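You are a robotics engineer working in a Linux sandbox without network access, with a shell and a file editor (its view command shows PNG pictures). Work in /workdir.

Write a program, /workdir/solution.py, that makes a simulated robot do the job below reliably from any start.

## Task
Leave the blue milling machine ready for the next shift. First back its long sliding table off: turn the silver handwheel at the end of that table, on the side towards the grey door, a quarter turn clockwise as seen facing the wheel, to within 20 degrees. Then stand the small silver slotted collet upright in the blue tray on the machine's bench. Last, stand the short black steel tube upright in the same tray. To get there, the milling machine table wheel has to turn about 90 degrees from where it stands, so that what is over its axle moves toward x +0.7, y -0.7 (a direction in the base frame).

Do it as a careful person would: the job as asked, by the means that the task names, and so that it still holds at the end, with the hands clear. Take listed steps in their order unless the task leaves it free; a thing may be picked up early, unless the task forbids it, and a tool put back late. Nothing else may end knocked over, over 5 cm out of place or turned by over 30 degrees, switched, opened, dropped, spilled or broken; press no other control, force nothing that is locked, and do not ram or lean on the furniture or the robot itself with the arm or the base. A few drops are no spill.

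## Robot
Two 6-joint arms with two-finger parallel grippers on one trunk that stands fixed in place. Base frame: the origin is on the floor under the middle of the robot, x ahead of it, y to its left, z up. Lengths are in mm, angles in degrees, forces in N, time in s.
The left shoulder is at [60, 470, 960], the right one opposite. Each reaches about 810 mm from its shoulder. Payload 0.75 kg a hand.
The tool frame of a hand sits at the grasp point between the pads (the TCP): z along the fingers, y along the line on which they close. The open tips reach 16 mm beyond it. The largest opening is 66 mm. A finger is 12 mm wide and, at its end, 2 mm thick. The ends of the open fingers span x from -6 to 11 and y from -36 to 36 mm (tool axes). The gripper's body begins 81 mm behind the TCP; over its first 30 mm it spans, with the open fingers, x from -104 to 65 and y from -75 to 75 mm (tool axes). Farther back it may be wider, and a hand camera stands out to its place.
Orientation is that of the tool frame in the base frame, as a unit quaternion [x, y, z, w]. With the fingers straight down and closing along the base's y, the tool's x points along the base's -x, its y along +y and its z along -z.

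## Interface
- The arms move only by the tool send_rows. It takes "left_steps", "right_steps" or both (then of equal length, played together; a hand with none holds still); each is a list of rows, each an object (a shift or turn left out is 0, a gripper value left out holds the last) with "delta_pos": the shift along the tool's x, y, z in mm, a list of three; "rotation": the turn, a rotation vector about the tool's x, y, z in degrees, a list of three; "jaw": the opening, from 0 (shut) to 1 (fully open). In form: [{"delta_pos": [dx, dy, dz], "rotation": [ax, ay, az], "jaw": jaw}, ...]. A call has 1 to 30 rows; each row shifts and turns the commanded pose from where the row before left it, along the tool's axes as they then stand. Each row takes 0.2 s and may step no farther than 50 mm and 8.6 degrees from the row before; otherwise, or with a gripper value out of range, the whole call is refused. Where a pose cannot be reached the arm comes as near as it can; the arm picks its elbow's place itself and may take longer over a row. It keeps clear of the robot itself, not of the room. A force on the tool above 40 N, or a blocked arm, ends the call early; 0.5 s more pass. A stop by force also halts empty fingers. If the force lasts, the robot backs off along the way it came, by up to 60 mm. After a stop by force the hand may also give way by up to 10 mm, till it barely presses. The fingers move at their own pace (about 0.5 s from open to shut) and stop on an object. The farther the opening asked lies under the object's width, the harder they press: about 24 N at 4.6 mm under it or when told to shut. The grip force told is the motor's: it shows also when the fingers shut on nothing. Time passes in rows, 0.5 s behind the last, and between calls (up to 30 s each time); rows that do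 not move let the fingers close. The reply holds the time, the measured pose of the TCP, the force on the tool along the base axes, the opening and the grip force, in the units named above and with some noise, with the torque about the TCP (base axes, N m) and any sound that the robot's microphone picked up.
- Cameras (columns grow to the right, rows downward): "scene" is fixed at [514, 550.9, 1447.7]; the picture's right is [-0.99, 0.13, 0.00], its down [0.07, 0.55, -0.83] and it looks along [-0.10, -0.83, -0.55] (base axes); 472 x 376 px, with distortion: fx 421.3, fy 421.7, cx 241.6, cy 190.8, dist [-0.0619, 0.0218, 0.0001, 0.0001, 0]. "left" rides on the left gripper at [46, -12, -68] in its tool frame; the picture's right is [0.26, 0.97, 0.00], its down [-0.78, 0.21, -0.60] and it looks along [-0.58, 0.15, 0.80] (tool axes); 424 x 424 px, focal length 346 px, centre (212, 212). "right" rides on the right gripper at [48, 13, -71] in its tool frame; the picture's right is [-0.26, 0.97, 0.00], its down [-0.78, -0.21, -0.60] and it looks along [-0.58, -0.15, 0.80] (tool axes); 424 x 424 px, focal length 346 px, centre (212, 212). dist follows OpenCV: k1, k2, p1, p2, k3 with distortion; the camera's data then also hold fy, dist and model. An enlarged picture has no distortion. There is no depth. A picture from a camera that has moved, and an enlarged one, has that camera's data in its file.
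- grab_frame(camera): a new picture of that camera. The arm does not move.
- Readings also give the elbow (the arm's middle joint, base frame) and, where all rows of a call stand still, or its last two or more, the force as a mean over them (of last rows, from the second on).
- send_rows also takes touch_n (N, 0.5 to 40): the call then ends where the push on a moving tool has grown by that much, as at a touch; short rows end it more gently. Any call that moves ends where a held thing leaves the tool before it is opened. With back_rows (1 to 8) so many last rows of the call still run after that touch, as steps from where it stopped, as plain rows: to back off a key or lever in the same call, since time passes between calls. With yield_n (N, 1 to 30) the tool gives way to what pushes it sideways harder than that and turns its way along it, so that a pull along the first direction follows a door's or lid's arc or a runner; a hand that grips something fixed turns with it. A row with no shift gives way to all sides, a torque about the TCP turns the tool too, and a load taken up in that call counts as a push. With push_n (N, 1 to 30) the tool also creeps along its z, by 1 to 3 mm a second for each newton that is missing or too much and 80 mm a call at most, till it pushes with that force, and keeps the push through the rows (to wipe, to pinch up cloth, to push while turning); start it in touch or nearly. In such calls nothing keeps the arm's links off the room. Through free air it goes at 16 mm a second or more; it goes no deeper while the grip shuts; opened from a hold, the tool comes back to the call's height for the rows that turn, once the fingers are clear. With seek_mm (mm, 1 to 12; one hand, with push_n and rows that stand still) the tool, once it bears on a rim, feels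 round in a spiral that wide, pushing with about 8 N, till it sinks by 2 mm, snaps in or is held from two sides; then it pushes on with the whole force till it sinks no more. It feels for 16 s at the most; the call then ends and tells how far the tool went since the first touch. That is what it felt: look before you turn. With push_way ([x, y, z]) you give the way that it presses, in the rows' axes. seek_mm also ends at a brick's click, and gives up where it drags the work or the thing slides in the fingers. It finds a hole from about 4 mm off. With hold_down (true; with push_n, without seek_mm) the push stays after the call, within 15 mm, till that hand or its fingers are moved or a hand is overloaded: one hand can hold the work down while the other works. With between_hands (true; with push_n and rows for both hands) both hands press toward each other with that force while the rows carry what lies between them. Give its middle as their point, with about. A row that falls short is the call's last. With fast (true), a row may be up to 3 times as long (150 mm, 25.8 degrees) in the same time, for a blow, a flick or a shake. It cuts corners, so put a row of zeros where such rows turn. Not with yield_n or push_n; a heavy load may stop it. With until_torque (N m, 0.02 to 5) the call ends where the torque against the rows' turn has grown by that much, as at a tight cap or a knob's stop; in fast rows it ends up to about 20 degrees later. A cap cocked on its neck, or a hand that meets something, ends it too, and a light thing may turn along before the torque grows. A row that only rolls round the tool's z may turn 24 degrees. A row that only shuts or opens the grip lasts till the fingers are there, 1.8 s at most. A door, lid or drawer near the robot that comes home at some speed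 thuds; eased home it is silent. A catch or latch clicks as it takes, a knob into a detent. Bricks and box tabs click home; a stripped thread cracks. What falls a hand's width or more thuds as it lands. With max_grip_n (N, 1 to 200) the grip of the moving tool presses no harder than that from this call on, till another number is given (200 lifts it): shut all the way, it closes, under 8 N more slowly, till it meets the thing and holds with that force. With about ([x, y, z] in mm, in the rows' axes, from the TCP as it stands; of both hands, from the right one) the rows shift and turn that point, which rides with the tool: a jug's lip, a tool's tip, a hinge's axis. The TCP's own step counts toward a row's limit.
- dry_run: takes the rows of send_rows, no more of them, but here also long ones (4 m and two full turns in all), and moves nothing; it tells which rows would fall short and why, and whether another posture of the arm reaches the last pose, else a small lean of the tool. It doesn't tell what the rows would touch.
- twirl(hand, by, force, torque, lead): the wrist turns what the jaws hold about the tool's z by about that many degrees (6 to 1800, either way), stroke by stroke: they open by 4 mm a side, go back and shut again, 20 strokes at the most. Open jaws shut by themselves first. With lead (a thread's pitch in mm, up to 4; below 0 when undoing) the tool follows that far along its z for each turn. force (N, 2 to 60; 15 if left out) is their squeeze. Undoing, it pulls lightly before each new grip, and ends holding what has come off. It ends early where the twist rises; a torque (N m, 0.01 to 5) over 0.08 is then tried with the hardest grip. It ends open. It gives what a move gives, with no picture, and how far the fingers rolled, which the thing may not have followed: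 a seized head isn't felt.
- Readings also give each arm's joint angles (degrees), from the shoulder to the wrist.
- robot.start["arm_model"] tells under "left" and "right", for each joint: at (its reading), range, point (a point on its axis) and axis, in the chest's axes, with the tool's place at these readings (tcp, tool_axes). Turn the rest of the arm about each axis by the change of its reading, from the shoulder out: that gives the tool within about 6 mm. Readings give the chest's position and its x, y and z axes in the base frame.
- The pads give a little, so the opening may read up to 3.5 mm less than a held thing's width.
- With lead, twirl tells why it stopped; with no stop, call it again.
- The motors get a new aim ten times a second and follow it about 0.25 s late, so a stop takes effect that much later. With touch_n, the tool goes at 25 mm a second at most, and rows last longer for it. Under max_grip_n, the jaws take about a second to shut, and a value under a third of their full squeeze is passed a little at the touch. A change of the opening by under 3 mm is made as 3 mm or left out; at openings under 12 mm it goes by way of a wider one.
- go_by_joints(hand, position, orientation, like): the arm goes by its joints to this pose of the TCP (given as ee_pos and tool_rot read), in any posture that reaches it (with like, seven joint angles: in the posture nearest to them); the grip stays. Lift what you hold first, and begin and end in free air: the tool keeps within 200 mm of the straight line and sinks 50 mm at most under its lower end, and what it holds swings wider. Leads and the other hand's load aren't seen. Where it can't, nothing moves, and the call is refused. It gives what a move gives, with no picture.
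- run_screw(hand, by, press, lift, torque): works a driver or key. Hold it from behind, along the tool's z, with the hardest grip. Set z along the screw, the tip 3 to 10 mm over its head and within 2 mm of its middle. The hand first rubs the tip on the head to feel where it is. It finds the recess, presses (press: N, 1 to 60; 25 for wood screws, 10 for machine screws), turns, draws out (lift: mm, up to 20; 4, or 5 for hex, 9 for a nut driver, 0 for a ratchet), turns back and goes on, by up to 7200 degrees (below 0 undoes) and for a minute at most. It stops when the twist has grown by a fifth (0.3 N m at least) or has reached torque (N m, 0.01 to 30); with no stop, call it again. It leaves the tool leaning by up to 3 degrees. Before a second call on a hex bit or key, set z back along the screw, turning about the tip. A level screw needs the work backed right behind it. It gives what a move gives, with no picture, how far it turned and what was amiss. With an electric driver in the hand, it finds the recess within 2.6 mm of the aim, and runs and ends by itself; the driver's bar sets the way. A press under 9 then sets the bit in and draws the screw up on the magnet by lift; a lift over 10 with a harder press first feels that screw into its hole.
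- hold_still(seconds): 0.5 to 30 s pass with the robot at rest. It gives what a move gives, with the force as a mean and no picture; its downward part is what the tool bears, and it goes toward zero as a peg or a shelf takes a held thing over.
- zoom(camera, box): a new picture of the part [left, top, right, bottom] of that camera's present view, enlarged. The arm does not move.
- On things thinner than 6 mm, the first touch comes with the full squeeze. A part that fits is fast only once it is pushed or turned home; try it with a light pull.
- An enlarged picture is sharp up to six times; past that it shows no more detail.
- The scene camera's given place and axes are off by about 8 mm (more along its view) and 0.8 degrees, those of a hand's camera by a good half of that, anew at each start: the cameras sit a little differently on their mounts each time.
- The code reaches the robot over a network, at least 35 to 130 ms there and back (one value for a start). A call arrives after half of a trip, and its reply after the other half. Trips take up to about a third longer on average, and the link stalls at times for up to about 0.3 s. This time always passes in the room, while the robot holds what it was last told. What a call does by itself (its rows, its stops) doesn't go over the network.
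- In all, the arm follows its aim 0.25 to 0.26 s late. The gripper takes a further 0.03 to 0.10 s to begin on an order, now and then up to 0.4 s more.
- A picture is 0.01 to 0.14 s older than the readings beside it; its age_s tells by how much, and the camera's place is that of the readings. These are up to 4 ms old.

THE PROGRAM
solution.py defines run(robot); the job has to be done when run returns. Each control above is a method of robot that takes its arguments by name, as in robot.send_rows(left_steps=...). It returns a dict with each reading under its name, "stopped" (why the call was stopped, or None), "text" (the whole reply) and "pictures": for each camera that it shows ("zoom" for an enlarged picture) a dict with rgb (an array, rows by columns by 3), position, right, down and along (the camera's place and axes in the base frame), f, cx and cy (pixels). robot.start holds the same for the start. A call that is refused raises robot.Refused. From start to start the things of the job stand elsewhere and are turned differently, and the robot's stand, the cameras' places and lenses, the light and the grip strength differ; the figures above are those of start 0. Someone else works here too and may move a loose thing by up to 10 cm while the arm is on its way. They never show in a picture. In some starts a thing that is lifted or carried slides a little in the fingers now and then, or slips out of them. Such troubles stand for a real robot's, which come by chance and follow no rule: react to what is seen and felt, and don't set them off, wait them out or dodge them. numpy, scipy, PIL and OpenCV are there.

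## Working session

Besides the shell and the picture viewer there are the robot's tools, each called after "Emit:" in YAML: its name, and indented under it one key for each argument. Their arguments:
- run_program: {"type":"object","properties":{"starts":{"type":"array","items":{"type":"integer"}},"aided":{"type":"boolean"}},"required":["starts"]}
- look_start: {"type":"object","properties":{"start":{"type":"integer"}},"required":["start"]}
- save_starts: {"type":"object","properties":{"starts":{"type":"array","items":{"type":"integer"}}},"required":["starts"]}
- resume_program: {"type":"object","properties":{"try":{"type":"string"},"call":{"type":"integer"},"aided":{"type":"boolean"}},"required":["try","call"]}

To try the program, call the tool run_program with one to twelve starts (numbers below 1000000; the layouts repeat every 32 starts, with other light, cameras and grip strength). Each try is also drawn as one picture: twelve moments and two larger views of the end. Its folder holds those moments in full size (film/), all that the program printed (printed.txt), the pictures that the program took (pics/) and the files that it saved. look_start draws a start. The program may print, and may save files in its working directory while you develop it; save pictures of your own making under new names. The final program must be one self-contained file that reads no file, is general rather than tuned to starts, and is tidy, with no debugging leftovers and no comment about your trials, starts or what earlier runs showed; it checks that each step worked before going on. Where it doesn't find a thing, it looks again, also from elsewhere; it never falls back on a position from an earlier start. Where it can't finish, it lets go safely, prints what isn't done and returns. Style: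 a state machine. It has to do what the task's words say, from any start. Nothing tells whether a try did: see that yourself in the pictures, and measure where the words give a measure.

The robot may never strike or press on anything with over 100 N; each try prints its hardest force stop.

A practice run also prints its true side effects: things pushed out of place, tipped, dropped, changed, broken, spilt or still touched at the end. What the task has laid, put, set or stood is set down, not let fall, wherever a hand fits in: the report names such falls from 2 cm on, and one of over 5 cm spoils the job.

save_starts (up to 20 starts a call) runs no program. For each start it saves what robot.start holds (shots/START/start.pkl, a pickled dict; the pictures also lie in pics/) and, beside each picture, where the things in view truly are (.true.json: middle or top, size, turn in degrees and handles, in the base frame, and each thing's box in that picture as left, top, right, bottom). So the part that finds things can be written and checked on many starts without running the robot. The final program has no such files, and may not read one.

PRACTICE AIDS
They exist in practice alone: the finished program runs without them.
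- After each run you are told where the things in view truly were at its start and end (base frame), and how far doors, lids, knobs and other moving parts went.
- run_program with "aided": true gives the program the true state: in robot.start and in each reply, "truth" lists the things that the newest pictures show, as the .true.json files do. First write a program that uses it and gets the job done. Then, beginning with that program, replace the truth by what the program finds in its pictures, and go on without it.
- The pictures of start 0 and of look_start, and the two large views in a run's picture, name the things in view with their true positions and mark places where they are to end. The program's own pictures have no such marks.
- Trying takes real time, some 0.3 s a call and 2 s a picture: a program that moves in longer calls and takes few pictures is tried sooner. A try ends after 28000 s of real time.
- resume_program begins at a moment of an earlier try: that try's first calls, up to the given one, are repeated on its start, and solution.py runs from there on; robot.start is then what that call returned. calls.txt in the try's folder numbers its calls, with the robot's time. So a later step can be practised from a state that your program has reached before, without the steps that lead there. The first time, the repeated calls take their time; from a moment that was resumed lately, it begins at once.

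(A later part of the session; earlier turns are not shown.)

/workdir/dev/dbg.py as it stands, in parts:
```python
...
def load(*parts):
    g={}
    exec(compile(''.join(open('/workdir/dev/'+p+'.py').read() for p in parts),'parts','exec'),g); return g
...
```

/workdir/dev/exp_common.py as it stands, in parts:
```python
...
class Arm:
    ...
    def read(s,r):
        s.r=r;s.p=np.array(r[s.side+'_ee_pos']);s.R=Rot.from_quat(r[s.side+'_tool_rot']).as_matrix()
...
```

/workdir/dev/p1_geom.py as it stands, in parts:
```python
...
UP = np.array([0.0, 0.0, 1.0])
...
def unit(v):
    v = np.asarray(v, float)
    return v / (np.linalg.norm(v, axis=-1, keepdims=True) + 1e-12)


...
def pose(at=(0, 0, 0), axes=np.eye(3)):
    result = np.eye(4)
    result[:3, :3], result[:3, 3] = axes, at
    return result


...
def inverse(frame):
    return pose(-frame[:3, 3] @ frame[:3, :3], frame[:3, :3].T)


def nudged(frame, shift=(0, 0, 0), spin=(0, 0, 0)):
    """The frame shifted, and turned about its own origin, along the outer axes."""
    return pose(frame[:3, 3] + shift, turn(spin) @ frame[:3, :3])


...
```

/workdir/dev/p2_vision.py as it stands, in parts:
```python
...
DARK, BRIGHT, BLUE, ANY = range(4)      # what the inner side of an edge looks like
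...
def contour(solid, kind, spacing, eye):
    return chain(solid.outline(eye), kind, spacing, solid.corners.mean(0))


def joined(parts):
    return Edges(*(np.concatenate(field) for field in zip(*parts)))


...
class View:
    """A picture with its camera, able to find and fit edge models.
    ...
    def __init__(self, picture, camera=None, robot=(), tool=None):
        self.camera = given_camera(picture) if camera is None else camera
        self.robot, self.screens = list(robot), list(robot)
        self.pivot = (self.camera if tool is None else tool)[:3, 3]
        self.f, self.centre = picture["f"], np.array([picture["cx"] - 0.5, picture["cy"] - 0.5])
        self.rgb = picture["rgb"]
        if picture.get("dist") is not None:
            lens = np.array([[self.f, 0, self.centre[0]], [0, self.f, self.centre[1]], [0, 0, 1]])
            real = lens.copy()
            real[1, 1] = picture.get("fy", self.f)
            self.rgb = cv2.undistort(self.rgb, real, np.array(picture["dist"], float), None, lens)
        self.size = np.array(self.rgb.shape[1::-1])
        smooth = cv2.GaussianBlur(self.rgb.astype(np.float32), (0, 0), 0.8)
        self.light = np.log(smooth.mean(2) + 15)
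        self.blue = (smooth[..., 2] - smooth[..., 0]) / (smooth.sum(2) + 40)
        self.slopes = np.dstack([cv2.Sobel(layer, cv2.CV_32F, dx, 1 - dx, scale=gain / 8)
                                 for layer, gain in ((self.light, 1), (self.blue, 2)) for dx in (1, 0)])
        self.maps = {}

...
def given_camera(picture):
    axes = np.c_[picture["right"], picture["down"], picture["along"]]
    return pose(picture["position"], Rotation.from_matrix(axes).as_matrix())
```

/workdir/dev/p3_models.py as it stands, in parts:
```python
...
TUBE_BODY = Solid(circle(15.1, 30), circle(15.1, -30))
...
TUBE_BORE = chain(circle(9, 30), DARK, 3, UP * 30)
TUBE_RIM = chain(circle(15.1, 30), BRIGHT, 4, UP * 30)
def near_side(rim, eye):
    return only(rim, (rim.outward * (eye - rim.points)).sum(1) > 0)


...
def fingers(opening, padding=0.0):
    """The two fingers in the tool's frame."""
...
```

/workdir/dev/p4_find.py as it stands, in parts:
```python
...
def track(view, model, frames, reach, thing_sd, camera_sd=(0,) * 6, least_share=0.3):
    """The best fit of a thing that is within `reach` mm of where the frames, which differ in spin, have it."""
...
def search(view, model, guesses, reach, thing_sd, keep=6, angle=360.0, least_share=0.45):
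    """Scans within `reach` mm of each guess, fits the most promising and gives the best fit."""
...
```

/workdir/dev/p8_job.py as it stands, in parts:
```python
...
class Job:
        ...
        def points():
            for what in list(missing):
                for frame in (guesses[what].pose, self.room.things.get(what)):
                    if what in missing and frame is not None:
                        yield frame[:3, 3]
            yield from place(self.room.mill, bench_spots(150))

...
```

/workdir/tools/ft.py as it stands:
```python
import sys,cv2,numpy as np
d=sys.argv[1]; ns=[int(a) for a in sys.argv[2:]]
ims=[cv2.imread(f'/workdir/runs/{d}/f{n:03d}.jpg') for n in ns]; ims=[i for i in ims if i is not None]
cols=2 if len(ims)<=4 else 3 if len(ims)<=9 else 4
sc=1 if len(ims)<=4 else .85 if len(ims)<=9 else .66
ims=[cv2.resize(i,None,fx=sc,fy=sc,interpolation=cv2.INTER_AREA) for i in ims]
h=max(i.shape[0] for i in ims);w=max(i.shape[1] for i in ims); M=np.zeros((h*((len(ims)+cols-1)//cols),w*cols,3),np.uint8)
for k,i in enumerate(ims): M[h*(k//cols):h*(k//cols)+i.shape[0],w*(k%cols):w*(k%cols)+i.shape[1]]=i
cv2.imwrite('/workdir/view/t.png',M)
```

```bash
cd /workdir/runs; grep -v '^      t' 018_start20/log.txt | grep -A200 "PLAN" | tail -n 78 | grep -v "RECOVER\|SURVEY\|search tray" | cut -c1-150; cd /workdir; python tools/ft.py 017_start16 13 18 23 50 51 53
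```

```text
CARRY cpu 40 err [-3.6  1.6  3.7] [-2.1  2.2  1.7]
    #47 track tube_edges 0.58/0.83 at [ 391.5 -183.6  925.1] moved [-2.4  0.9  2.5] [-1.2 -0.7 -3.6] hand [-0. -0.  0.] [0. 0. 0.]
SET_DOWN cpu 41 err [-3.6  1.6  3.7] [-2.1  2.2  1.7]
    #48 track tray_edges 0.54/0.84 at [ 531.1 -357.1  850. ] moved [ 1.5  0.9 -0. ] [0.  0.  0.2] hand [0. 0. 0.] [0. 0. 0.]
    #49 track tray_edges 0.53/0.29 at [ 526.9 -359.9  850. ] moved [-2.7 -1.8  0. ] [0. 0. 0.] hand [2.1 1.4 1. ] [ 1.5 -1.4 -1.3]
    #50 track tube_edges 0.65/0.88 at [ 552.2 -347.3  942.8] moved [ 2.7  1.1 -3.2] [ 0.3  1.6 -1.7] hand [-0. -0.  0.] [0. 0. 0.]
    #51 track tray_edges 0.51/0.25 at [ 527.1 -360.1  850. ] moved [ 0.1 -0.2  0. ] [0. 0. 0.] hand [-0.4  0.6  2.4] [ 0.9 -0.7 -0.5]
    #52 track tube_edges 0.54/0.87 at [ 541.7 -350.4  924.5] moved [-0.4 -0.2 10.7] [-1.5  2.1  2.5] hand [-0. -0.  0.] [0. 0. 0.]
  SETBACK the tube has slid in the fingers
CARRY cpu 44 err [-7.7  2.   2.5] [-1.5 -0.9  3.6]
    #55 track tube_edges 0.64/0.74 at [ 543.1 -349.1  912.4] moved [  2.5   1.  -11. ] [-1.6  4.  -1.5] hand [-0. -0.  0.] [0. 0. 0.]
SET_DOWN cpu 45 err [-7.7  2.   2.5] [-1.5 -0.9  3.6]
    #56 track tray_edges 0.53/0.71 at [ 528.4 -358.8  850. ] moved [1.5 0.6 0. ] [0.  0.  0.1] hand [0. 0. 0.] [0. 0. 0.]
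    #57 track tray_edges 0.55/0.35 at [ 528.5 -358.   850. ] moved [1.6 1.4 0. ] [0. 0. 0.] hand [-1.3 -1.1  0.5] [-0.9  0.2  0.6]
    #58 track tube_edges 0.52/0.80 at [ 546.8 -345.8  933.4] moved [-0.5  0.6 -0. ] [-2.  -1.3  0.1] hand [-0. -0.  0.] [0. 0. 0.]
    #59 track tube_edges 0.52/0.81 at [ 546.8 -345.8  933.3] moved [-0.5  0.6 -0.1] [-54.1  48.   -4.5] hand [-0. -0.  0.] [0. 0. 0.]
    #60 track tray_edges 0.50/0.32 at [ 528.4 -358.2  850. ] moved [-0.  -0.2  0. ] [0. 0. 0.] hand [ 0.2  0.6 -0.8] [-0.7  0.3  0.6]
    #61 track tube_edges 0.58/0.88 at [ 548.1 -345.7  914.6] moved [-3.9 -2.2  3.9] [-0.   0.5 -0.5] hand [-0. -0.  0.] [0. 0. 0.]
  SETBACK the tube has slid in the fingers
CARRY cpu 48 err [-6.7  2.5  2. ] [-1.9  0.5  2.1]
    #63 track tube_edges 0.63/0.77 at [ 552.9 -343.6  910.8] moved [ 3.9  2.  -4.8] [ 2.6 -3.7 -2. ] hand [-0. -0.  0.] [0. 0. 0.]
SET_DOWN cpu 48 err [-6.7  2.5  2. ] [-1.9  0.5  2.1]
    #64 track tray_edges 0.52/0.82 at [ 530.2 -357.7  849.9] moved [-0.1 -0.1 -0.1] [0.  0.  0.5] hand [0. 0. 0.] [0. 0. 0.]
    #65 track tray_edges 0.55/0.35 at [ 527.  -358.2  850. ] moved [-3.2 -0.6  0. ] [0. 0. 0.] hand [ 2.5  0.5 -2.1] [ 0.8 -0.2 -1.1]
    #66 track tube_edges 0.54/0.78 at [ 552.  -344.6  927.3] moved [ 4.7  3.9 -4.2] [-6.2  6.4  0.5] hand [-0. -0.  0.] [0. 0. 0.]
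  SETBACK the tube has slid in the fingers
CARRY cpu 50 err [-7.1  1.4  5.1] [-1.6 -0.1  3.3]
    #68 track tube_edges 0.55/0.78 at [ 552.4 -344.   928.6] moved [-0.1  0.2 -0. ] [-0.6  0.   0.1] hand [-0. -0.  0.] [0. 0. 0.]
SET_DOWN cpu 51 err [-7.1  1.4  5.1] [-1.6 -0.1  3.3]
    #69 track tray_edges 0.48/0.74 at [ 526.8 -358.1  850. ] moved [-0.1  0.1 -0. ] [ 0.   0.  -0.5] hand [0. 0. 0.] [0. 0. 0.]
    #70 track tray_edges 0.49/0.29 at [ 529.7 -357.7  850. ] moved [2.9 0.5 0. ] [0. 0. 0.] hand [-2.3 -0.4  1.9] [ 0.1 -0.5  0.5]
    #71 track tube_edges 0.57/0.84 at [ 538.2 -349.   938.5] moved [-5.5 -3.8  3.5] [ 4.6 -5.9 -1.3] hand [-0. -0.  0.] [0. 0. 0.]
  SETBACK the tube has slid in the fingers
CARRY cpu 55 err [-7.1  2.5  2.4] [-1.8 -0.6  2.7]
    #74 track tube_edges 0.59/0.81 at [ 539.9 -349.   939.3] moved [ 0.6 -0.7 -0.3] [ 2.5  0.3 -0.5] hand [-0. -0.  0.] [0. 0. 0.]
SET_DOWN cpu 55 err [-7.1  2.5  2.4] [-1.8 -0.6  2.7]
    #75 track tray_edges 0.53/0.79 at [ 529.7 -358.   849.9] moved [ 1.8  0.3 -0.1] [0.  0.  0.1] hand [0. 0. 0.] [0. 0. 0.]
    #76 track tray_edges 0.55/0.34 at [ 528.5 -357.6  850. ] moved [0.6 0.6 0. ] [0. 0. 0.] hand [-0.5 -0.5  1. ] [-0.2  0.6 -0.2]
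    #77 track tube_edges 0.53/0.85 at [ 544.2 -347.4  938. ] moved [-4.  -1.7  4.1] [ 0.4 -1.5 -1.7] hand [-0. -0.  0.] [0. 0. 0.]
  SETBACK the tube has slid in the fingers
CARRY cpu 58 err [-7.2  2.4  1.2] [-2.  0.  3.]
    #79 track tube_edges 0.51/0.85 at [ 544.6 -347.2  938. ] moved [-0.  -0.  -0.3] [ 0.4 -1.  -1.3] hand [-0. -0.  0.] [0. 0. 0.]
    #80 track tube_edges 0.53/0.85 at [ 548.2 -344.9  935.5] moved [ 3.5  2.3 -2.8] [-53.5  57.8  -3.3] hand [-0. -0.  0.] [0. 0. 0.]
SET_DOWN cpu 58 err [-7.2  2.4  1.2] [-2.  0.  3.]
    #81 track tray_edges 0.53/0.73 at [ 530.4 -357.3  850. ] moved [-0.5  0.7 -0. ] [0.  0.  0.9] hand [0. 0. 0.] [0. 0. 0.]
    #82 track tray_edges 0.54/0.31 at [ 530.1 -358.1  850. ] moved [-0.7 -0.1  0. ] [0. 0. 0.] hand [ 0.6  0.1 -1. ] [-0.2 -0.6 -1.5]
    #83 track tube_edges 0.59/0.83 at [ 554.4 -346.4  932.9] moved [ 0.4 -0.6 -0.8] [ 3.8 -1.4  0.2] hand [-0. -0.  0.] [0. 0. 0.]
    #84 track tray_edges 0.47/0.32 at [ 529.8 -357.6  850. ] moved [-0.4  0.5  0. ] [0. 0. 0.] hand [ 1.1 -1.5 -1.7] [ 0.7 -0.5 -0.9]
    #85 track tube_edges 0.60/0.84 at [ 553.8 -345.5  908.5] moved [-0.  -0.  -0.2] [ 0.3 -1.  -0.2] hand [-0. -0.  0.] [0. 0. 0.]
    #86 track tray_edges 0.53/0.15 at [ 529.9 -357.8  850. ] moved [ 0.1 -0.2  0. ] [0. 0. 0.] hand [-0.8  1.3  1.2] [ 0.3 -0.3  0.7]
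    #87 track tube_edges 0.56/0.84 at [ 551.7 -344.1  892.8] moved [-0.3 -0.1 -0. ] [ 0.2 -0.6  0.7] hand [-0. -0.  0.] [0. 0. 0.]
RELEASE cpu 59 err [-6.6  1.9  2.8] [-0.5 -1.5  4.2]
    #88 track tray_edges none
    #89 track tube_edges 0.58/0.88 at [ 553.3 -345.4  886. ] moved [-1.8 -0.6  0.6] [ 0.  -2.4  0.7] hand [-0. -0.  0.] [0. 0. 0.]
CHECK cpu 60 err [-6.6  1.9  2.8] [-0.5 -1.5  4.2]
    #90 track tray_edges 0.83/0.79 at [ 528.3 -358.7  850. ] moved [-1.6 -0.9  0. ] [0. 0. 0.] hand [0.8 0.5 1.9] [-0.8  0.6  0.9]
    #91 track collet_edges 0.85/1.00 at [ 496.1 -378.1  871.5] moved [ 0.5 -0.4  0. ] [-0.  -0.  -0.6] hand [-0.4  0.3 -7.7] [-0.5  1.6  0.1]
    #92 track tray_edges 0.73/0.70 at [ 527.5 -357.5  850. ] moved [-1.3  1.6  0. ] [0. 0. 0.] hand [ 0.7 -0.9  5.6] [ 0.6 -0.8 -0.5]
    #93 track tube_edges 0.45/1.00 at [ 553.1 -344.4  884.5] moved [2.2 0.7 0. ] [-0.   0.   0.5] hand [-1.8 -0.5  0.5] [0.3 1.  0.1]
WITHDRAW cpu 61 err [-7.7  1.5  1.8] [-2.5 -0.3  3.1]
REPORT cpu 61 err [-7.7  1.5  1.8] [-2.5 -0.3  3.1]
```

View /workdir/view/t.png

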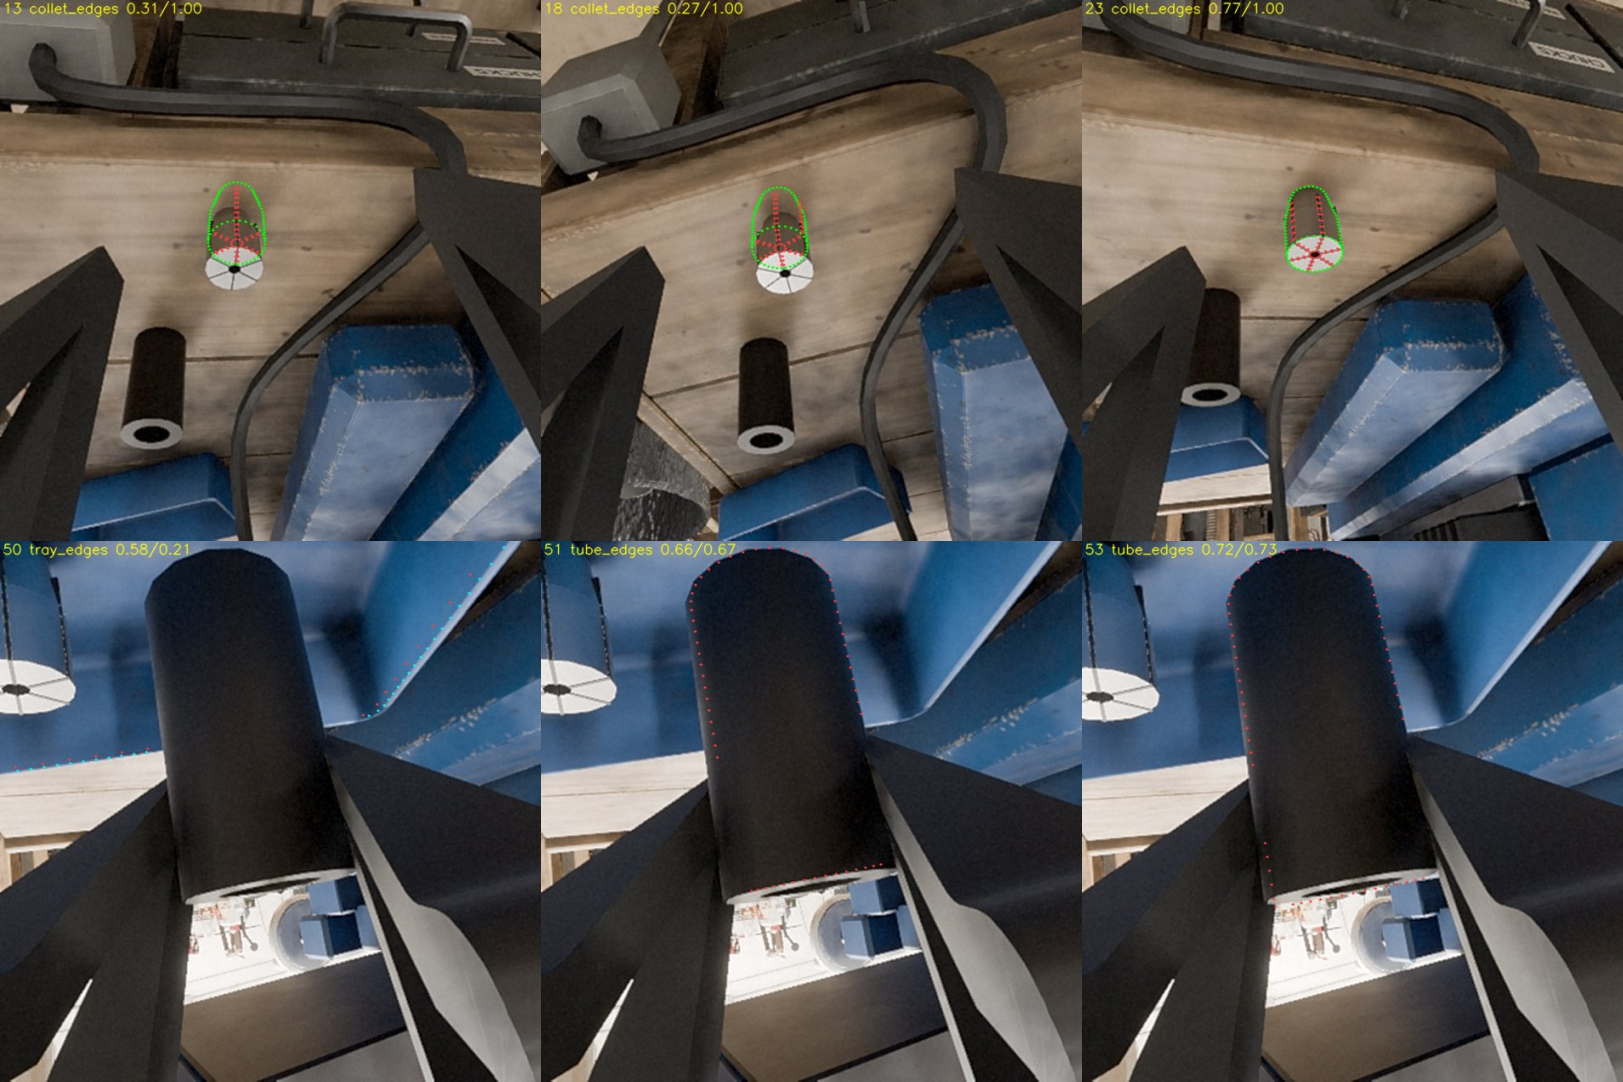

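```bash
cd /workdir; python tools/ft.py 018_start20 47 50 52 55 61 66 71 77 93
```

```text
(no output)
```

View /workdir/view/t.png

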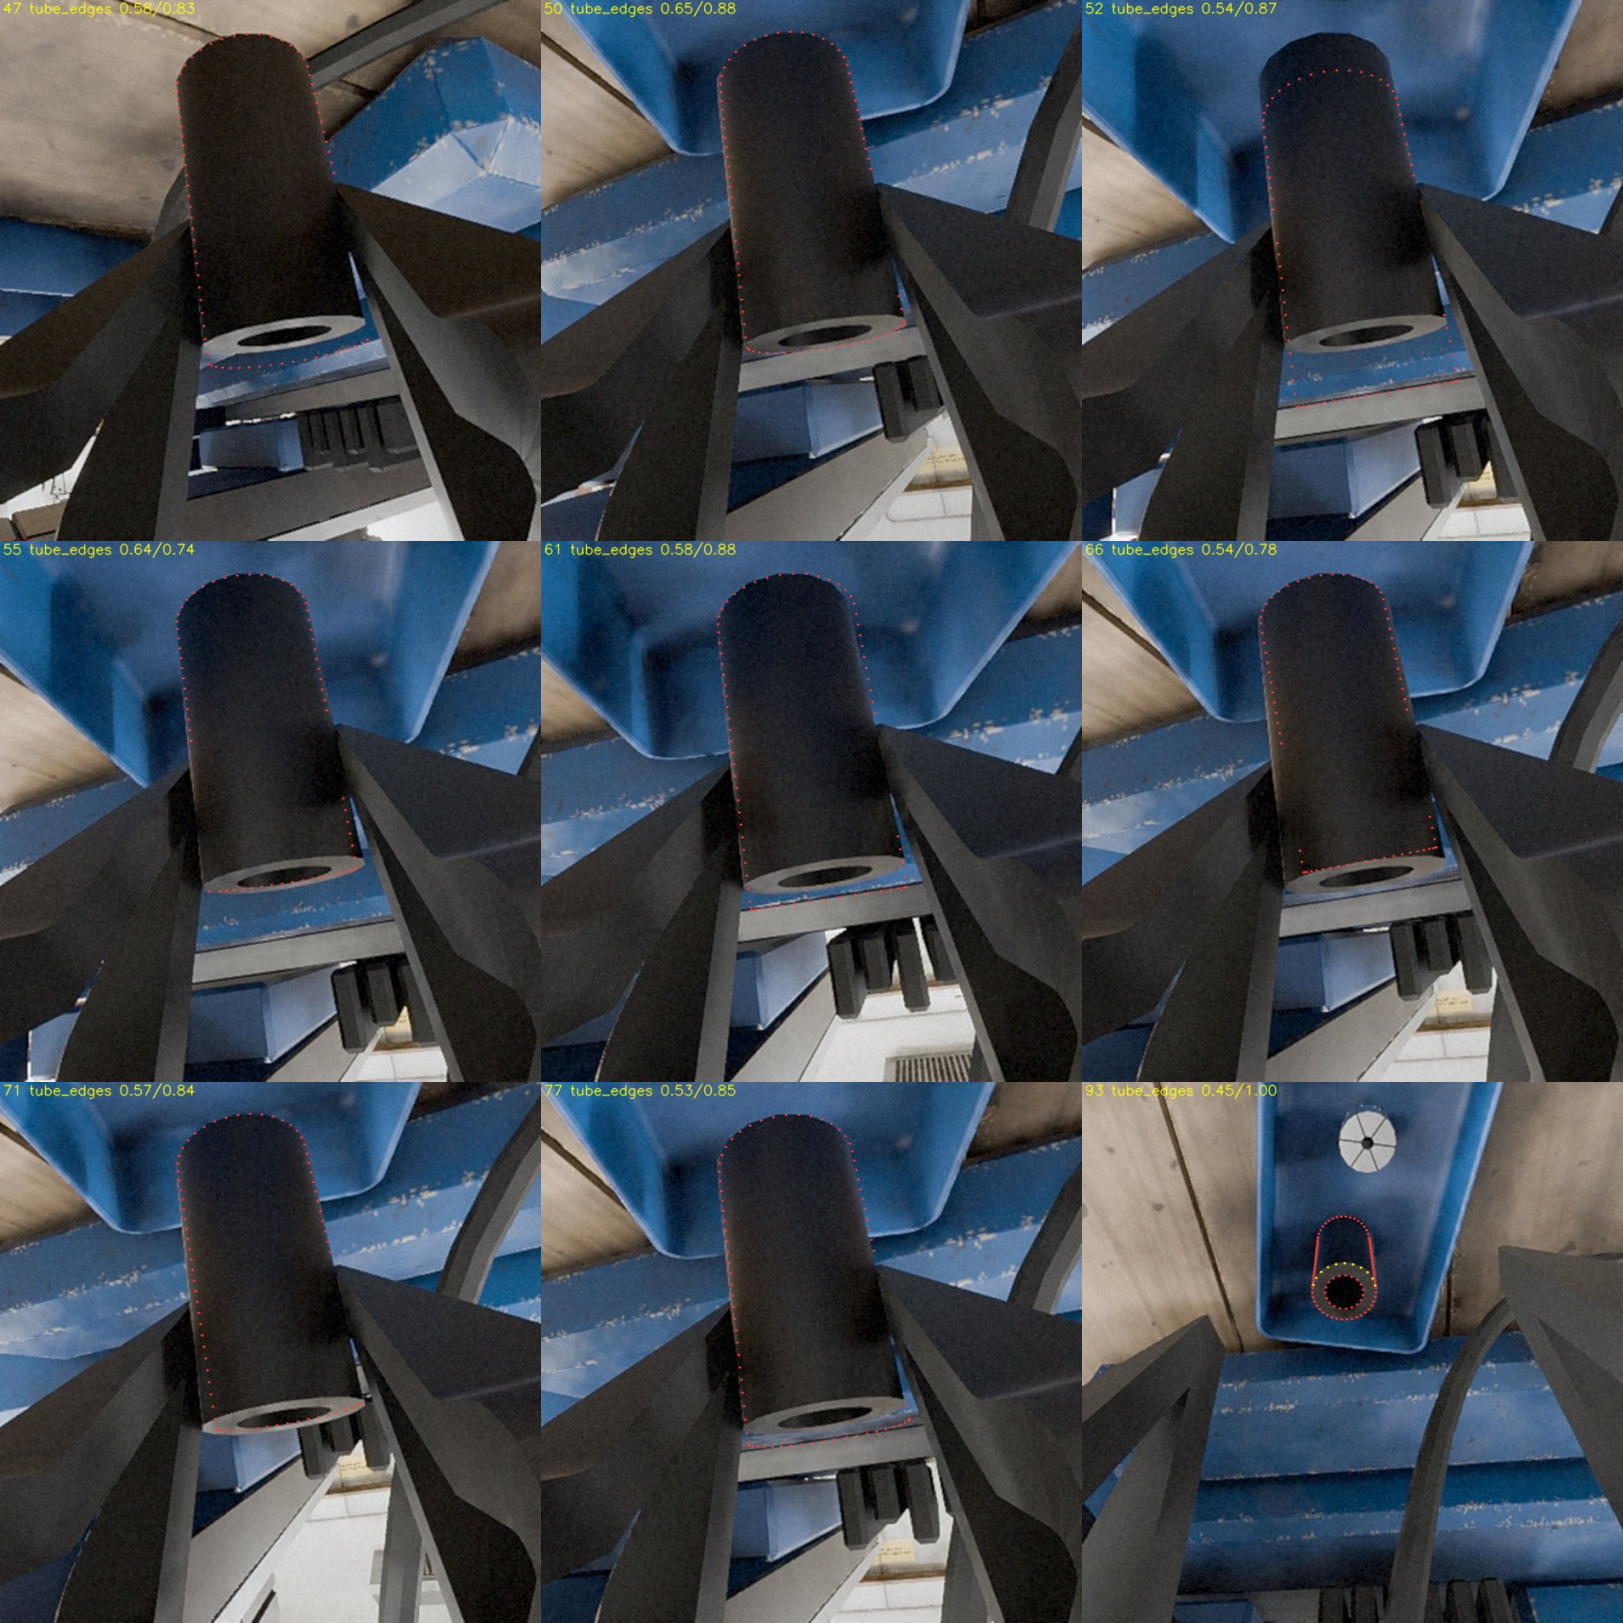

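```bash
cd /workdir/runs; python - <<'E'
import glob,re,collections
import numpy as np
d=collections.defaultdict(list)
for f in sorted(glob.glob('01[678]_*/log.txt')):
    st=None
    L=open(f).read().split('\n')
    for i,l in enumerate(L):
        m=re.match(r'([A-Z_]+) cpu',l)
        if m: st=m.group(1)
        m=re.search(r'#(\d+) (track|search) (collet|tube|tray)_edges ([\d.]+)/([\d.]+)',l)
        if m: d[m.group(3),st,m.group(2)].append((float(m.group(4)),float(m.group(5)),f.split('/')[0],m.group(1)))
        m=re.search(r'#(\d+) (wheel|mill) ([\d.]+)/([\d.]+)',l)
        if m: d[m.group(2),st,''].append((float(m.group(3)),float(m.group(4)),f.split('/')[0],m.group(1)))
for k,v in sorted(d.items()):
    a=np.array([x[:2] for x in v]); v.sort()
    print(k,len(a),'score',np.percentile(a[:,0],[0,5,25,50,100]).round(2),'share',a[:,1].min(),[(x[2][2:].replace('_start','s'),x[3],x[0]) for x in v[:3]])
E
cat /workdir/dev/t14.py | head -40
```

```text
('collet', 'APPROACH', 'track') 36 score [0.27 0.56 0.69 0.71 0.81] share 1.0 [('7s16', '18', 0.27), ('7s16', '13', 0.31), ('7s13', '13', 0.64)]
('collet', 'CARRY', 'track') 31 score [0.71 0.73 0.78 0.81 0.86] share 0.6 [('7s8', '17', 0.71), ('6s30', '20', 0.73), ('8s19', '17', 0.73)]
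('collet', 'CHECK', 'track') 50 score [0.28 0.59 0.65 0.7  0.85] share 0.86 [('6s30', '31', 0.28), ('7s11', '29', 0.58), ('7s8', '28', 0.59)]
('collet', 'FINAL_CHECK', 'track') 8 score [0.59 0.61 0.69 0.71 0.79] share 0.75 [('6s30', '54', 0.59), ('6s2', '52', 0.65), ('6s4', '71', 0.7)]
('collet', 'GRASP', 'track') 96 score [0.09 0.56 0.74 0.76 0.85] share 0.9 [('8s25', '15', 0.09), ('7s10', '15', 0.14), ('8s20', '15', 0.14)]
('collet', 'RELEASE', 'track') 27 score [0.6  0.65 0.74 0.76 0.83] share 0.68 [('7s16', '37', 0.6), ('8s29', '27', 0.65), ('8s19', '26', 0.66)]
('collet', 'SET_DOWN', 'track') 102 score [0.38 0.56 0.72 0.78 0.86] share 0.34 [('6s1', '24', 0.38), ('6s30', '24', 0.45), ('6s30', '27', 0.48)]
('collet', 'SURVEY', 'search') 90 score [0.17 0.34 0.41 0.46 0.85] share 0.46 [('8s29', '39', 0.17), ('8s20', '20', 0.17), ('8s20', '21', 0.32)]
('collet', 'SURVEY', 'track') 4 score [0.36 0.37 0.4  0.42 0.51] share 0.56 [('8s20', '22', 0.36), ('8s29', '41', 0.41), ('6s30', '14', 0.42)]
('mill', 'FIND_MILL', '') 29 score [0.44 0.45 0.48 0.51 0.58] share 0.42 [('8s21', '1', 0.44), ('8s29', '1', 0.45), ('7s13', '1', 0.45)]
('tray', 'CHECK', 'track') 79 score [0.28 0.61 0.68 0.75 0.83] share 0.27 [('6s30', '30', 0.28), ('6s30', '51', 0.44), ('6s2', '49', 0.56)]
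('tray', 'FINAL_CHECK', 'track') 16 score [0.62 0.67 0.71 0.73 0.87] share 0.54 [('6s30', '53', 0.62), ('6s2', '53', 0.69), ('6s30', '55', 0.7)]
('tray', 'RELEASE', 'track') 20 score [0.11 0.17 0.54 0.6  0.72] share 0.13 [('6s30', '29', 0.11), ('6s30', '50', 0.17), ('8s27', '43', 0.38)]
('tray', 'SET_DOWN', 'track') 205 score [0.15 0.44 0.54 0.63 0.83] share 0.12 [('6s30', '22', 0.15), ('8s26', '39', 0.24), ('6s30', '48', 0.28)]
('tray', 'SURVEY', 'search') 83 score [0.48 0.53 0.61 0.68 0.8 ] share 0.56 [('8s20', '72', 0.48), ('8s20', '53', 0.49), ('8s20', '16', 0.52)]
('tube', 'APPROACH', 'track') 31 score [0.66 0.66 0.7  0.79 0.89] share 1.0 [('6s1', '33', 0.66), ('6s30', '36', 0.66), ('8s29', '43', 0.66)]
('tube', 'CARRY', 'track') 43 score [0.48 0.51 0.64 0.72 0.88] share 0.44 [('6s4', '51', 0.48), ('6s4', '52', 0.5), ('8s20', '79', 0.51)]
('tube', 'CHECK', 'track') 29 score [0.45 0.54 0.62 0.66 0.8 ] share 0.71 [('8s20', '93', 0.45), ('7s10', '55', 0.53), ('8s25', '57', 0.55)]
('tube', 'FINAL_CHECK', 'track') 8 score [0.55 0.56 0.59 0.62 0.73] share 0.84 [('6s5', '51', 0.55), ('6s2', '54', 0.59), ('6s7', '54', 0.59)]
('tube', 'GRASP', 'track') 93 score [0.57 0.61 0.67 0.72 0.89] share 0.74 [('6s30', '38', 0.57), ('8s26', '35', 0.59), ('6s2', '38', 0.6)]
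('tube', 'RELEASE', 'track') 28 score [0.5  0.5  0.55 0.61 0.77] share 0.47 [('8s24', '46', 0.5), ('7s11', '46', 0.5), ('8s27', '44', 0.51)]
('tube', 'SET_DOWN', 'track') 110 score [0.37 0.5  0.6  0.68 0.82] share 0.43 [('6s4', '55', 0.37), ('7s16', '60', 0.48), ('7s16', '61', 0.48)]
('tube', 'SURVEY', 'search') 67 score [0.56 0.59 0.65 0.71 0.83] share 0.97 [('6s30', '11', 0.56), ('6s30', '34', 0.57), ('7s12', '40', 0.59)]
('wheel', 'GRIP_CRANK', '') 122 score [0.53 0.58 0.63 0.67 0.74] share 0.74 [('7s18', '4', 0.53), ('7s8', '3', 0.53), ('7s18', '3', 0.53)]
('wheel', 'READ_WHEEL', '') 95 score [0.51 0.57 0.62 0.65 0.73] share 0.93 [('7s18', '2', 0.51), ('7s8', '2', 0.52), ('7s18', '9', 0.55)]
from dbg import *
import time
g=load('p1_geom','p2_vision','p3_models','p4_find','p5_arm'); globals().update(g)
ims=[]
for run in sys.argv[1:]:
    C=pickle.load(open(f'/workdir/runs/{run}/cases.pkl','rb'))
    yaw=float([l for l in open(f'/workdir/runs/{run}/log.txt') if l.startswith('  mill')][0].split()[-1])
    for kind,n,pic,cam,pivot,name,frame,reach,f in C:
        if name!='model': continue
        mill=pose((*frame[:2,3],0),turn(UP*yaw))
        v=View(pic,cam); v.pivot=pivot
        t=time.time()
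        fit=find_wheel(v,mill,range(-180,180,5),45)
        ang=heading((inverse(mill@HUB)@fit.pose)[:3,0]); d=fit.camera@inverse(v.camera)
        print(run,n,'old %.2f new %.2f/%.2f angle %.1f'%(f[2],fit.score,fit.share,ang),(fit.pose-frame)[:3,3],place(d,pivot)-pivot,turn_of(d[:3,:3]),'%.1fs'%(time.time()-t))
        ims.append(label(draw(v,[(wheel_edges,fit.pose,fit.camera)],.9),'%s %d %.2f %.0f'%(run[4:],n,fit.score,ang)))
tile(ims[:20],5)
```

```bash
cd /workdir/dev; cat dbg.py | head -40; cat > t16.py <<'E'
from dbg import *
import glob,re,time
g=load('p1_geom','p2_vision','p3_models','p4_find','p5_arm'); globals().update(g)
st=pickle.load(open(sorted(glob.glob('/workdir/shots/*/start.pkl'))[0],'rb'))
M=inverse(pose(st['right_ee_pos'],Rotation.from_quat(st['right_tool_rot']).as_matrix()))@given_camera(st['pictures']['right'])
def holds(name):
    out=[]
    for run in sorted(glob.glob('/workdir/runs/01[678]_*')):
        state={};s=None;k=0
        for l in open(run+'/log.txt'):
            m=re.match(r'([A-Z_]+) cpu',l)
            if m: s=m.group(1); k+=s=='GRASP'
            m=re.search(r'#(\d+) ',l)
            if m: state[int(m.group(1))]=(s,k)
        H={}
        for kind,n,pic,cam,pivot,nm,frame,reach,f in pickle.load(open(run+'/cases.pkl','rb')):
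            if nm==name and state[n][0] in('CARRY','SET_DOWN','RELEASE') and reach==10 and f[0] is not None:
                H.setdefault(state[n][1],[]).append((run[-11:],n,pic,cam,pivot,frame,f))
        out+=H.values()
    return out
def mk(thr,far,sp=2.5):
    def tube_edges(eye):
        edges=contour(TUBE_BODY,DARK,sp,eye); parts=[]
        for end in (1,-1):
            if unit(eye*[1,1,end]-UP*30)[2]>thr:
                face=joined([TUBE_BORE,near_side(TUBE_RIM,eye)])
                parts.append(face._replace(points=face.points*[1,1,end]))
                if far: edges=edges._replace(kinds=np.where(edges.points[:,2]*end>29.9,ANY,edges.kinds))
        return joined([edges]+parts)
    return tube_edges
if __name__=='__main__':
    HS=holds('tube_edges'); print(len(HS))
    for label_,model in (('old',mk(.2,0)),('thr',mk(.04,0)),('thr+far',mk(.04,1)),('.1+far',mk(.1,1))):
        rng=np.random.default_rng(0); dev=[];sc=[];bad=[]
        for H in HS:
            G=[]
            for run,n,pic,cam,pivot,frame,f in H:
                tool=pose(pivot,cam[:3,:3]@M[:3,:3].T)
                v=View(pic,cam,[(tool,fingers(29,1.5))],tool)
                fit=track(v,model,[nudged(f[0],rng.normal(0,1.5,3),rng.normal(0,2,3))],10,(4,4,4,6,6,6))
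                G.append(inverse(cam)@fit.pose); sc.append(fit.score)
            G=np.array(G); d=np.linalg.norm(np.diff(G[:,:3,3],axis=0),axis=1); dev+=list(d)
            bad+=[(h[0],h[1],round(x)) for h,x in zip(H[1:],d) if x>4]
        print(label_,'jump',np.percentile(dev,[50,75,90,95]).round(1),'score',np.percentile(sc,[0,5,25,50]).round(2),len(bad),bad)
E
python t16.py
```

```text
import sys,pickle,json,glob,os
import numpy as np, cv2
np.set_printoptions(suppress=True,linewidth=200,precision=2)
def load(*parts):
    g={}
    exec(compile(''.join(open('/workdir/dev/'+p+'.py').read() for p in parts),'parts','exec'),g); return g
def draw(view,items,scale=2,gamma=.75,crop=None):
    im=cv2.resize(((view.rgb/255.)**gamma*255).astype(np.uint8),None,fx=scale,fy=scale,interpolation=cv2.INTER_CUBIC)
    col=[(255,60,60),(255,255,0),(0,255,255),(0,255,0)]
    for model,frame,cam in items:
        _,px,n,k,_=view.project(model,frame,cam if cam is not None else view.camera)
        for p,kk in zip(px,k): cv2.circle(im,tuple(np.round(((p+.5)*scale-.5)*8).astype(int).tolist()),8,col[kk],-1,cv2.LINE_AA,3)
    return im
def label(im,t): cv2.putText(im,t,(3,13),0,.45,(255,255,0),1,cv2.LINE_AA); return im
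def tile(ims,cols,path='/workdir/view/t.png'):
    h=max(i.shape[0] for i in ims);w=max(i.shape[1] for i in ims); M=np.zeros((h*((len(ims)+cols-1)//cols),w*cols,3),np.uint8)
    for k,i in enumerate(ims): M[h*(k//cols):h*(k//cols)+i.shape[0],w*(k%cols):w*(k%cols)+i.shape[1]]=i
    cv2.imwrite(path,M[...,::-1])
def truth(s):
    T={}
    for ss in (s%32,s%32+32):
      for c in ['scene','left','right']:
        f=f'/workdir/shots/{ss}/pics/000_{c}.true.json'
        if os.path.exists(f):
            for t in json.load(open(f))['things']: T.setdefault(t['name'],t)
    return T
def true_poses(s):
    from scipy.spatial.transform import Rotation as R
    T=truth(s); w=T['milling machine table wheel']
    def P(at,yaw):
        M=np.eye(4);M[:3,:3]=R.from_euler('z',yaw,degrees=True).as_matrix();M[:3,3]=at;return M
    o=dict(mill=P([w['pivot'][0],w['pivot'][1],0],np.degrees(np.arctan2(w['axis'][1],w['axis'][0]))-90))
    tr=T['out tray']; o['tray']=P([tr['top'][0],tr['top'][1],tr['top'][2]-4],tr['yaw'])
    o['collet']=P(T['collet']['centre'],T['collet']['yaw']); o['tube']=P(T['steel spacer']['centre'],0)
    return o
30
old jump [0.5 1.4 3.5 5. ] score [0.36 0.52 0.6  0.65] 10 [('/016_start3', 40, 4), ('/016_start4', 55, 11), ('/016_start4', 58, 13), ('/016_start7', 42, 6), ('/016_start7', 44, 6), ('018_start19', 38, 5), ('018_start20', 61, 6), ('018_start20', 66, 5), ('018_start21', 39, 7), ('018_start23', 39, 4)]
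thr jump [0.5 1.5 3.3 5. ] score [0.36 0.5  0.6  0.65] 9 [('/016_start4', 55, 11), ('/016_start4', 58, 13), ('/016_start7', 42, 6), ('/016_start7', 44, 6), ('018_start19', 38, 5), ('018_start20', 61, 6), ('018_start20', 63, 5), ('018_start21', 39, 7), ('018_start23', 39, 4)]
thr+far jump [0.4 1.1 2.9 3.7] score [0.43 0.58 0.67 0.72] 7 [('/016_start4', 55, 9), ('/016_start4', 58, 11), ('018_start19', 38, 5), ('018_start20', 61, 6), ('018_start20', 63, 5), ('018_start21', 39, 6), ('018_start23', 39, 4)]
.1+far jump [0.4 1.2 2.9 4.9] score [0.43 0.56 0.65 0.72] 9 [('/016_start4', 55, 9), ('/016_start4', 58, 11), ('018_start19', 38, 5), ('018_start20', 61, 6), ('018_start20', 63, 5), ('018_start20', 85, 6), ('018_start20', 87, 8), ('018_start21', 39, 6), ('018_start23', 39, 4)]
```

```bash
cd /workdir/dev; cat > t17.py <<'E'
from t16 import *
import collections
g2={}; exec(compile(''.join(open('/workdir/dev/'+p+'.py').read() for p in ('p1_geom','p2_vision','p3_models','p4_find','p5_arm')).replace("np.log(smooth.mean(2) + 15)","np.log(smooth.max(2) + 15)"),'parts','exec'),g2)
R=collections.defaultdict(list)
for run in sorted(glob.glob('/workdir/runs/01[678]_*')):
    state={};s=None
    for l in open(run+'/log.txt'):
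        m=re.match(r'([A-Z_]+) cpu',l)
        if m: s=m.group(1)
        m=re.search(r'#(\d+) ',l)
        if m: state[int(m.group(1))]=s
    for kind,n,pic,cam,pivot,nm,frame,reach,f in pickle.load(open(run+'/cases.pkl','rb')):
        if f[0] is None or f[2]<0.4 or f[3]<0.9 or n not in state: continue
        model=g.get(nm,wheel_edges); out=[]
        for V,mod in ((View,model),(g2['View'],model),(g2['View'],mk(.04,1) if nm=='tube_edges' else model)):
            v=V(pic,f[1]); out.append(v.fit(mod,f[0],(1,1,1,1,1,1),reaches=(2,2,2)).score)
        R[nm,state[n]].append(out)
for k,v in sorted(R.items()):
    v=np.array(v); print(k,len(v),'min',v.min(0).round(2),'median',np.median(v,0).round(2))
HS=holds('tube_edges')
for label_,model in (('max thr+far',mk(.04,1)),):
    rng=np.random.default_rng(0); dev=[];sc=[];bad=[]
    for H in HS:
        G=[]
        for run,n,pic,cam,pivot,frame,f in H:
            tool=pose(pivot,cam[:3,:3]@M[:3,:3].T)
            v=g2['View'](pic,cam,[(tool,fingers(29,1.5))],tool)
            fit=track(v,model,[nudged(f[0],rng.normal(0,1.5,3),rng.normal(0,2,3))],10,(4,4,4,6,6,6))
            G.append(inverse(cam)@fit.pose); sc.append(fit.score)
        G=np.array(G); d=np.linalg.norm(np.diff(G[:,:3,3],axis=0),axis=1); dev+=list(d)
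        bad+=[(h[0],h[1],round(x)) for h,x in zip(H[1:],d) if x>4]
    print(label_,'jump',np.percentile(dev,[50,75,90,95]).round(1),'score',np.percentile(sc,[0,5,25,50]).round(2),len(bad),bad)
E
python t17.py
```

```text
('collet_edges', 'APPROACH') 34 min [0.64 0.63 0.63] median [0.71 0.7  0.7 ]
('collet_edges', 'CHECK') 49 min [0.57 0.57 0.57] median [0.7  0.69 0.69]
('collet_edges', 'FINAL_CHECK') 7 min [0.65 0.65 0.65] median [0.71 0.71 0.71]
('collet_edges', 'GRASP') 91 min [0.68 0.69 0.69] median [0.76 0.76 0.76]
('collet_edges', 'SET_DOWN') 1 min [0.56 0.56 0.56] median [0.56 0.56 0.56]
('collet_edges', 'SURVEY') 71 min [0.37 0.36 0.36] median [0.7  0.69 0.69]
('tray_edges', 'CHECK') 15 min [0.58 0.58 0.58] median [0.67 0.67 0.67]
('tray_edges', 'FINAL_CHECK') 1 min [0.72 0.7  0.7 ] median [0.72 0.7  0.7 ]
('tray_edges', 'SET_DOWN') 13 min [0.53 0.49 0.49] median [0.59 0.56 0.56]
('tray_edges', 'SURVEY') 55 min [0.49 0.45 0.45] median [0.67 0.63 0.63]
('tube_edges', 'APPROACH') 31 min [0.66 0.66 0.75] median [0.79 0.79 0.82]
('tube_edges', 'CARRY') 8 min [0.48 0.5  0.59] median [0.63 0.66 0.66]
('tube_edges', 'CHECK') 24 min [0.44 0.52 0.55] median [0.65 0.7  0.73]
('tube_edges', 'FINAL_CHECK') 7 min [0.54 0.59 0.64] median [0.62 0.64 0.72]
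('tube_edges', 'GRASP') 77 min [0.59 0.61 0.5 ] median [0.71 0.72 0.79]
('tube_edges', 'RELEASE') 6 min [0.51 0.53 0.56] median [0.55 0.57 0.65]
('tube_edges', 'SET_DOWN') 16 min [0.52 0.53 0.57] median [0.62 0.65 0.69]
('tube_edges', 'SURVEY') 67 min [0.57 0.54 0.54] median [0.71 0.69 0.72]
('wheel', 'GRIP_CRANK') 48 min [0.54 0.53 0.53] median [0.66 0.65 0.65]
('wheel', 'READ_WHEEL') 95 min [0.51 0.5  0.5 ] median [0.64 0.64 0.64]
max thr+far jump [0.4 1.  2.4 3.7] score [0.39 0.58 0.67 0.73] 7 [('/016_start4', 55, 11), ('/016_start4', 58, 14), ('018_start19', 38, 5), ('018_start20', 61, 6), ('018_start20', 63, 5), ('018_start21', 39, 6), ('018_start23', 39, 4)]
```

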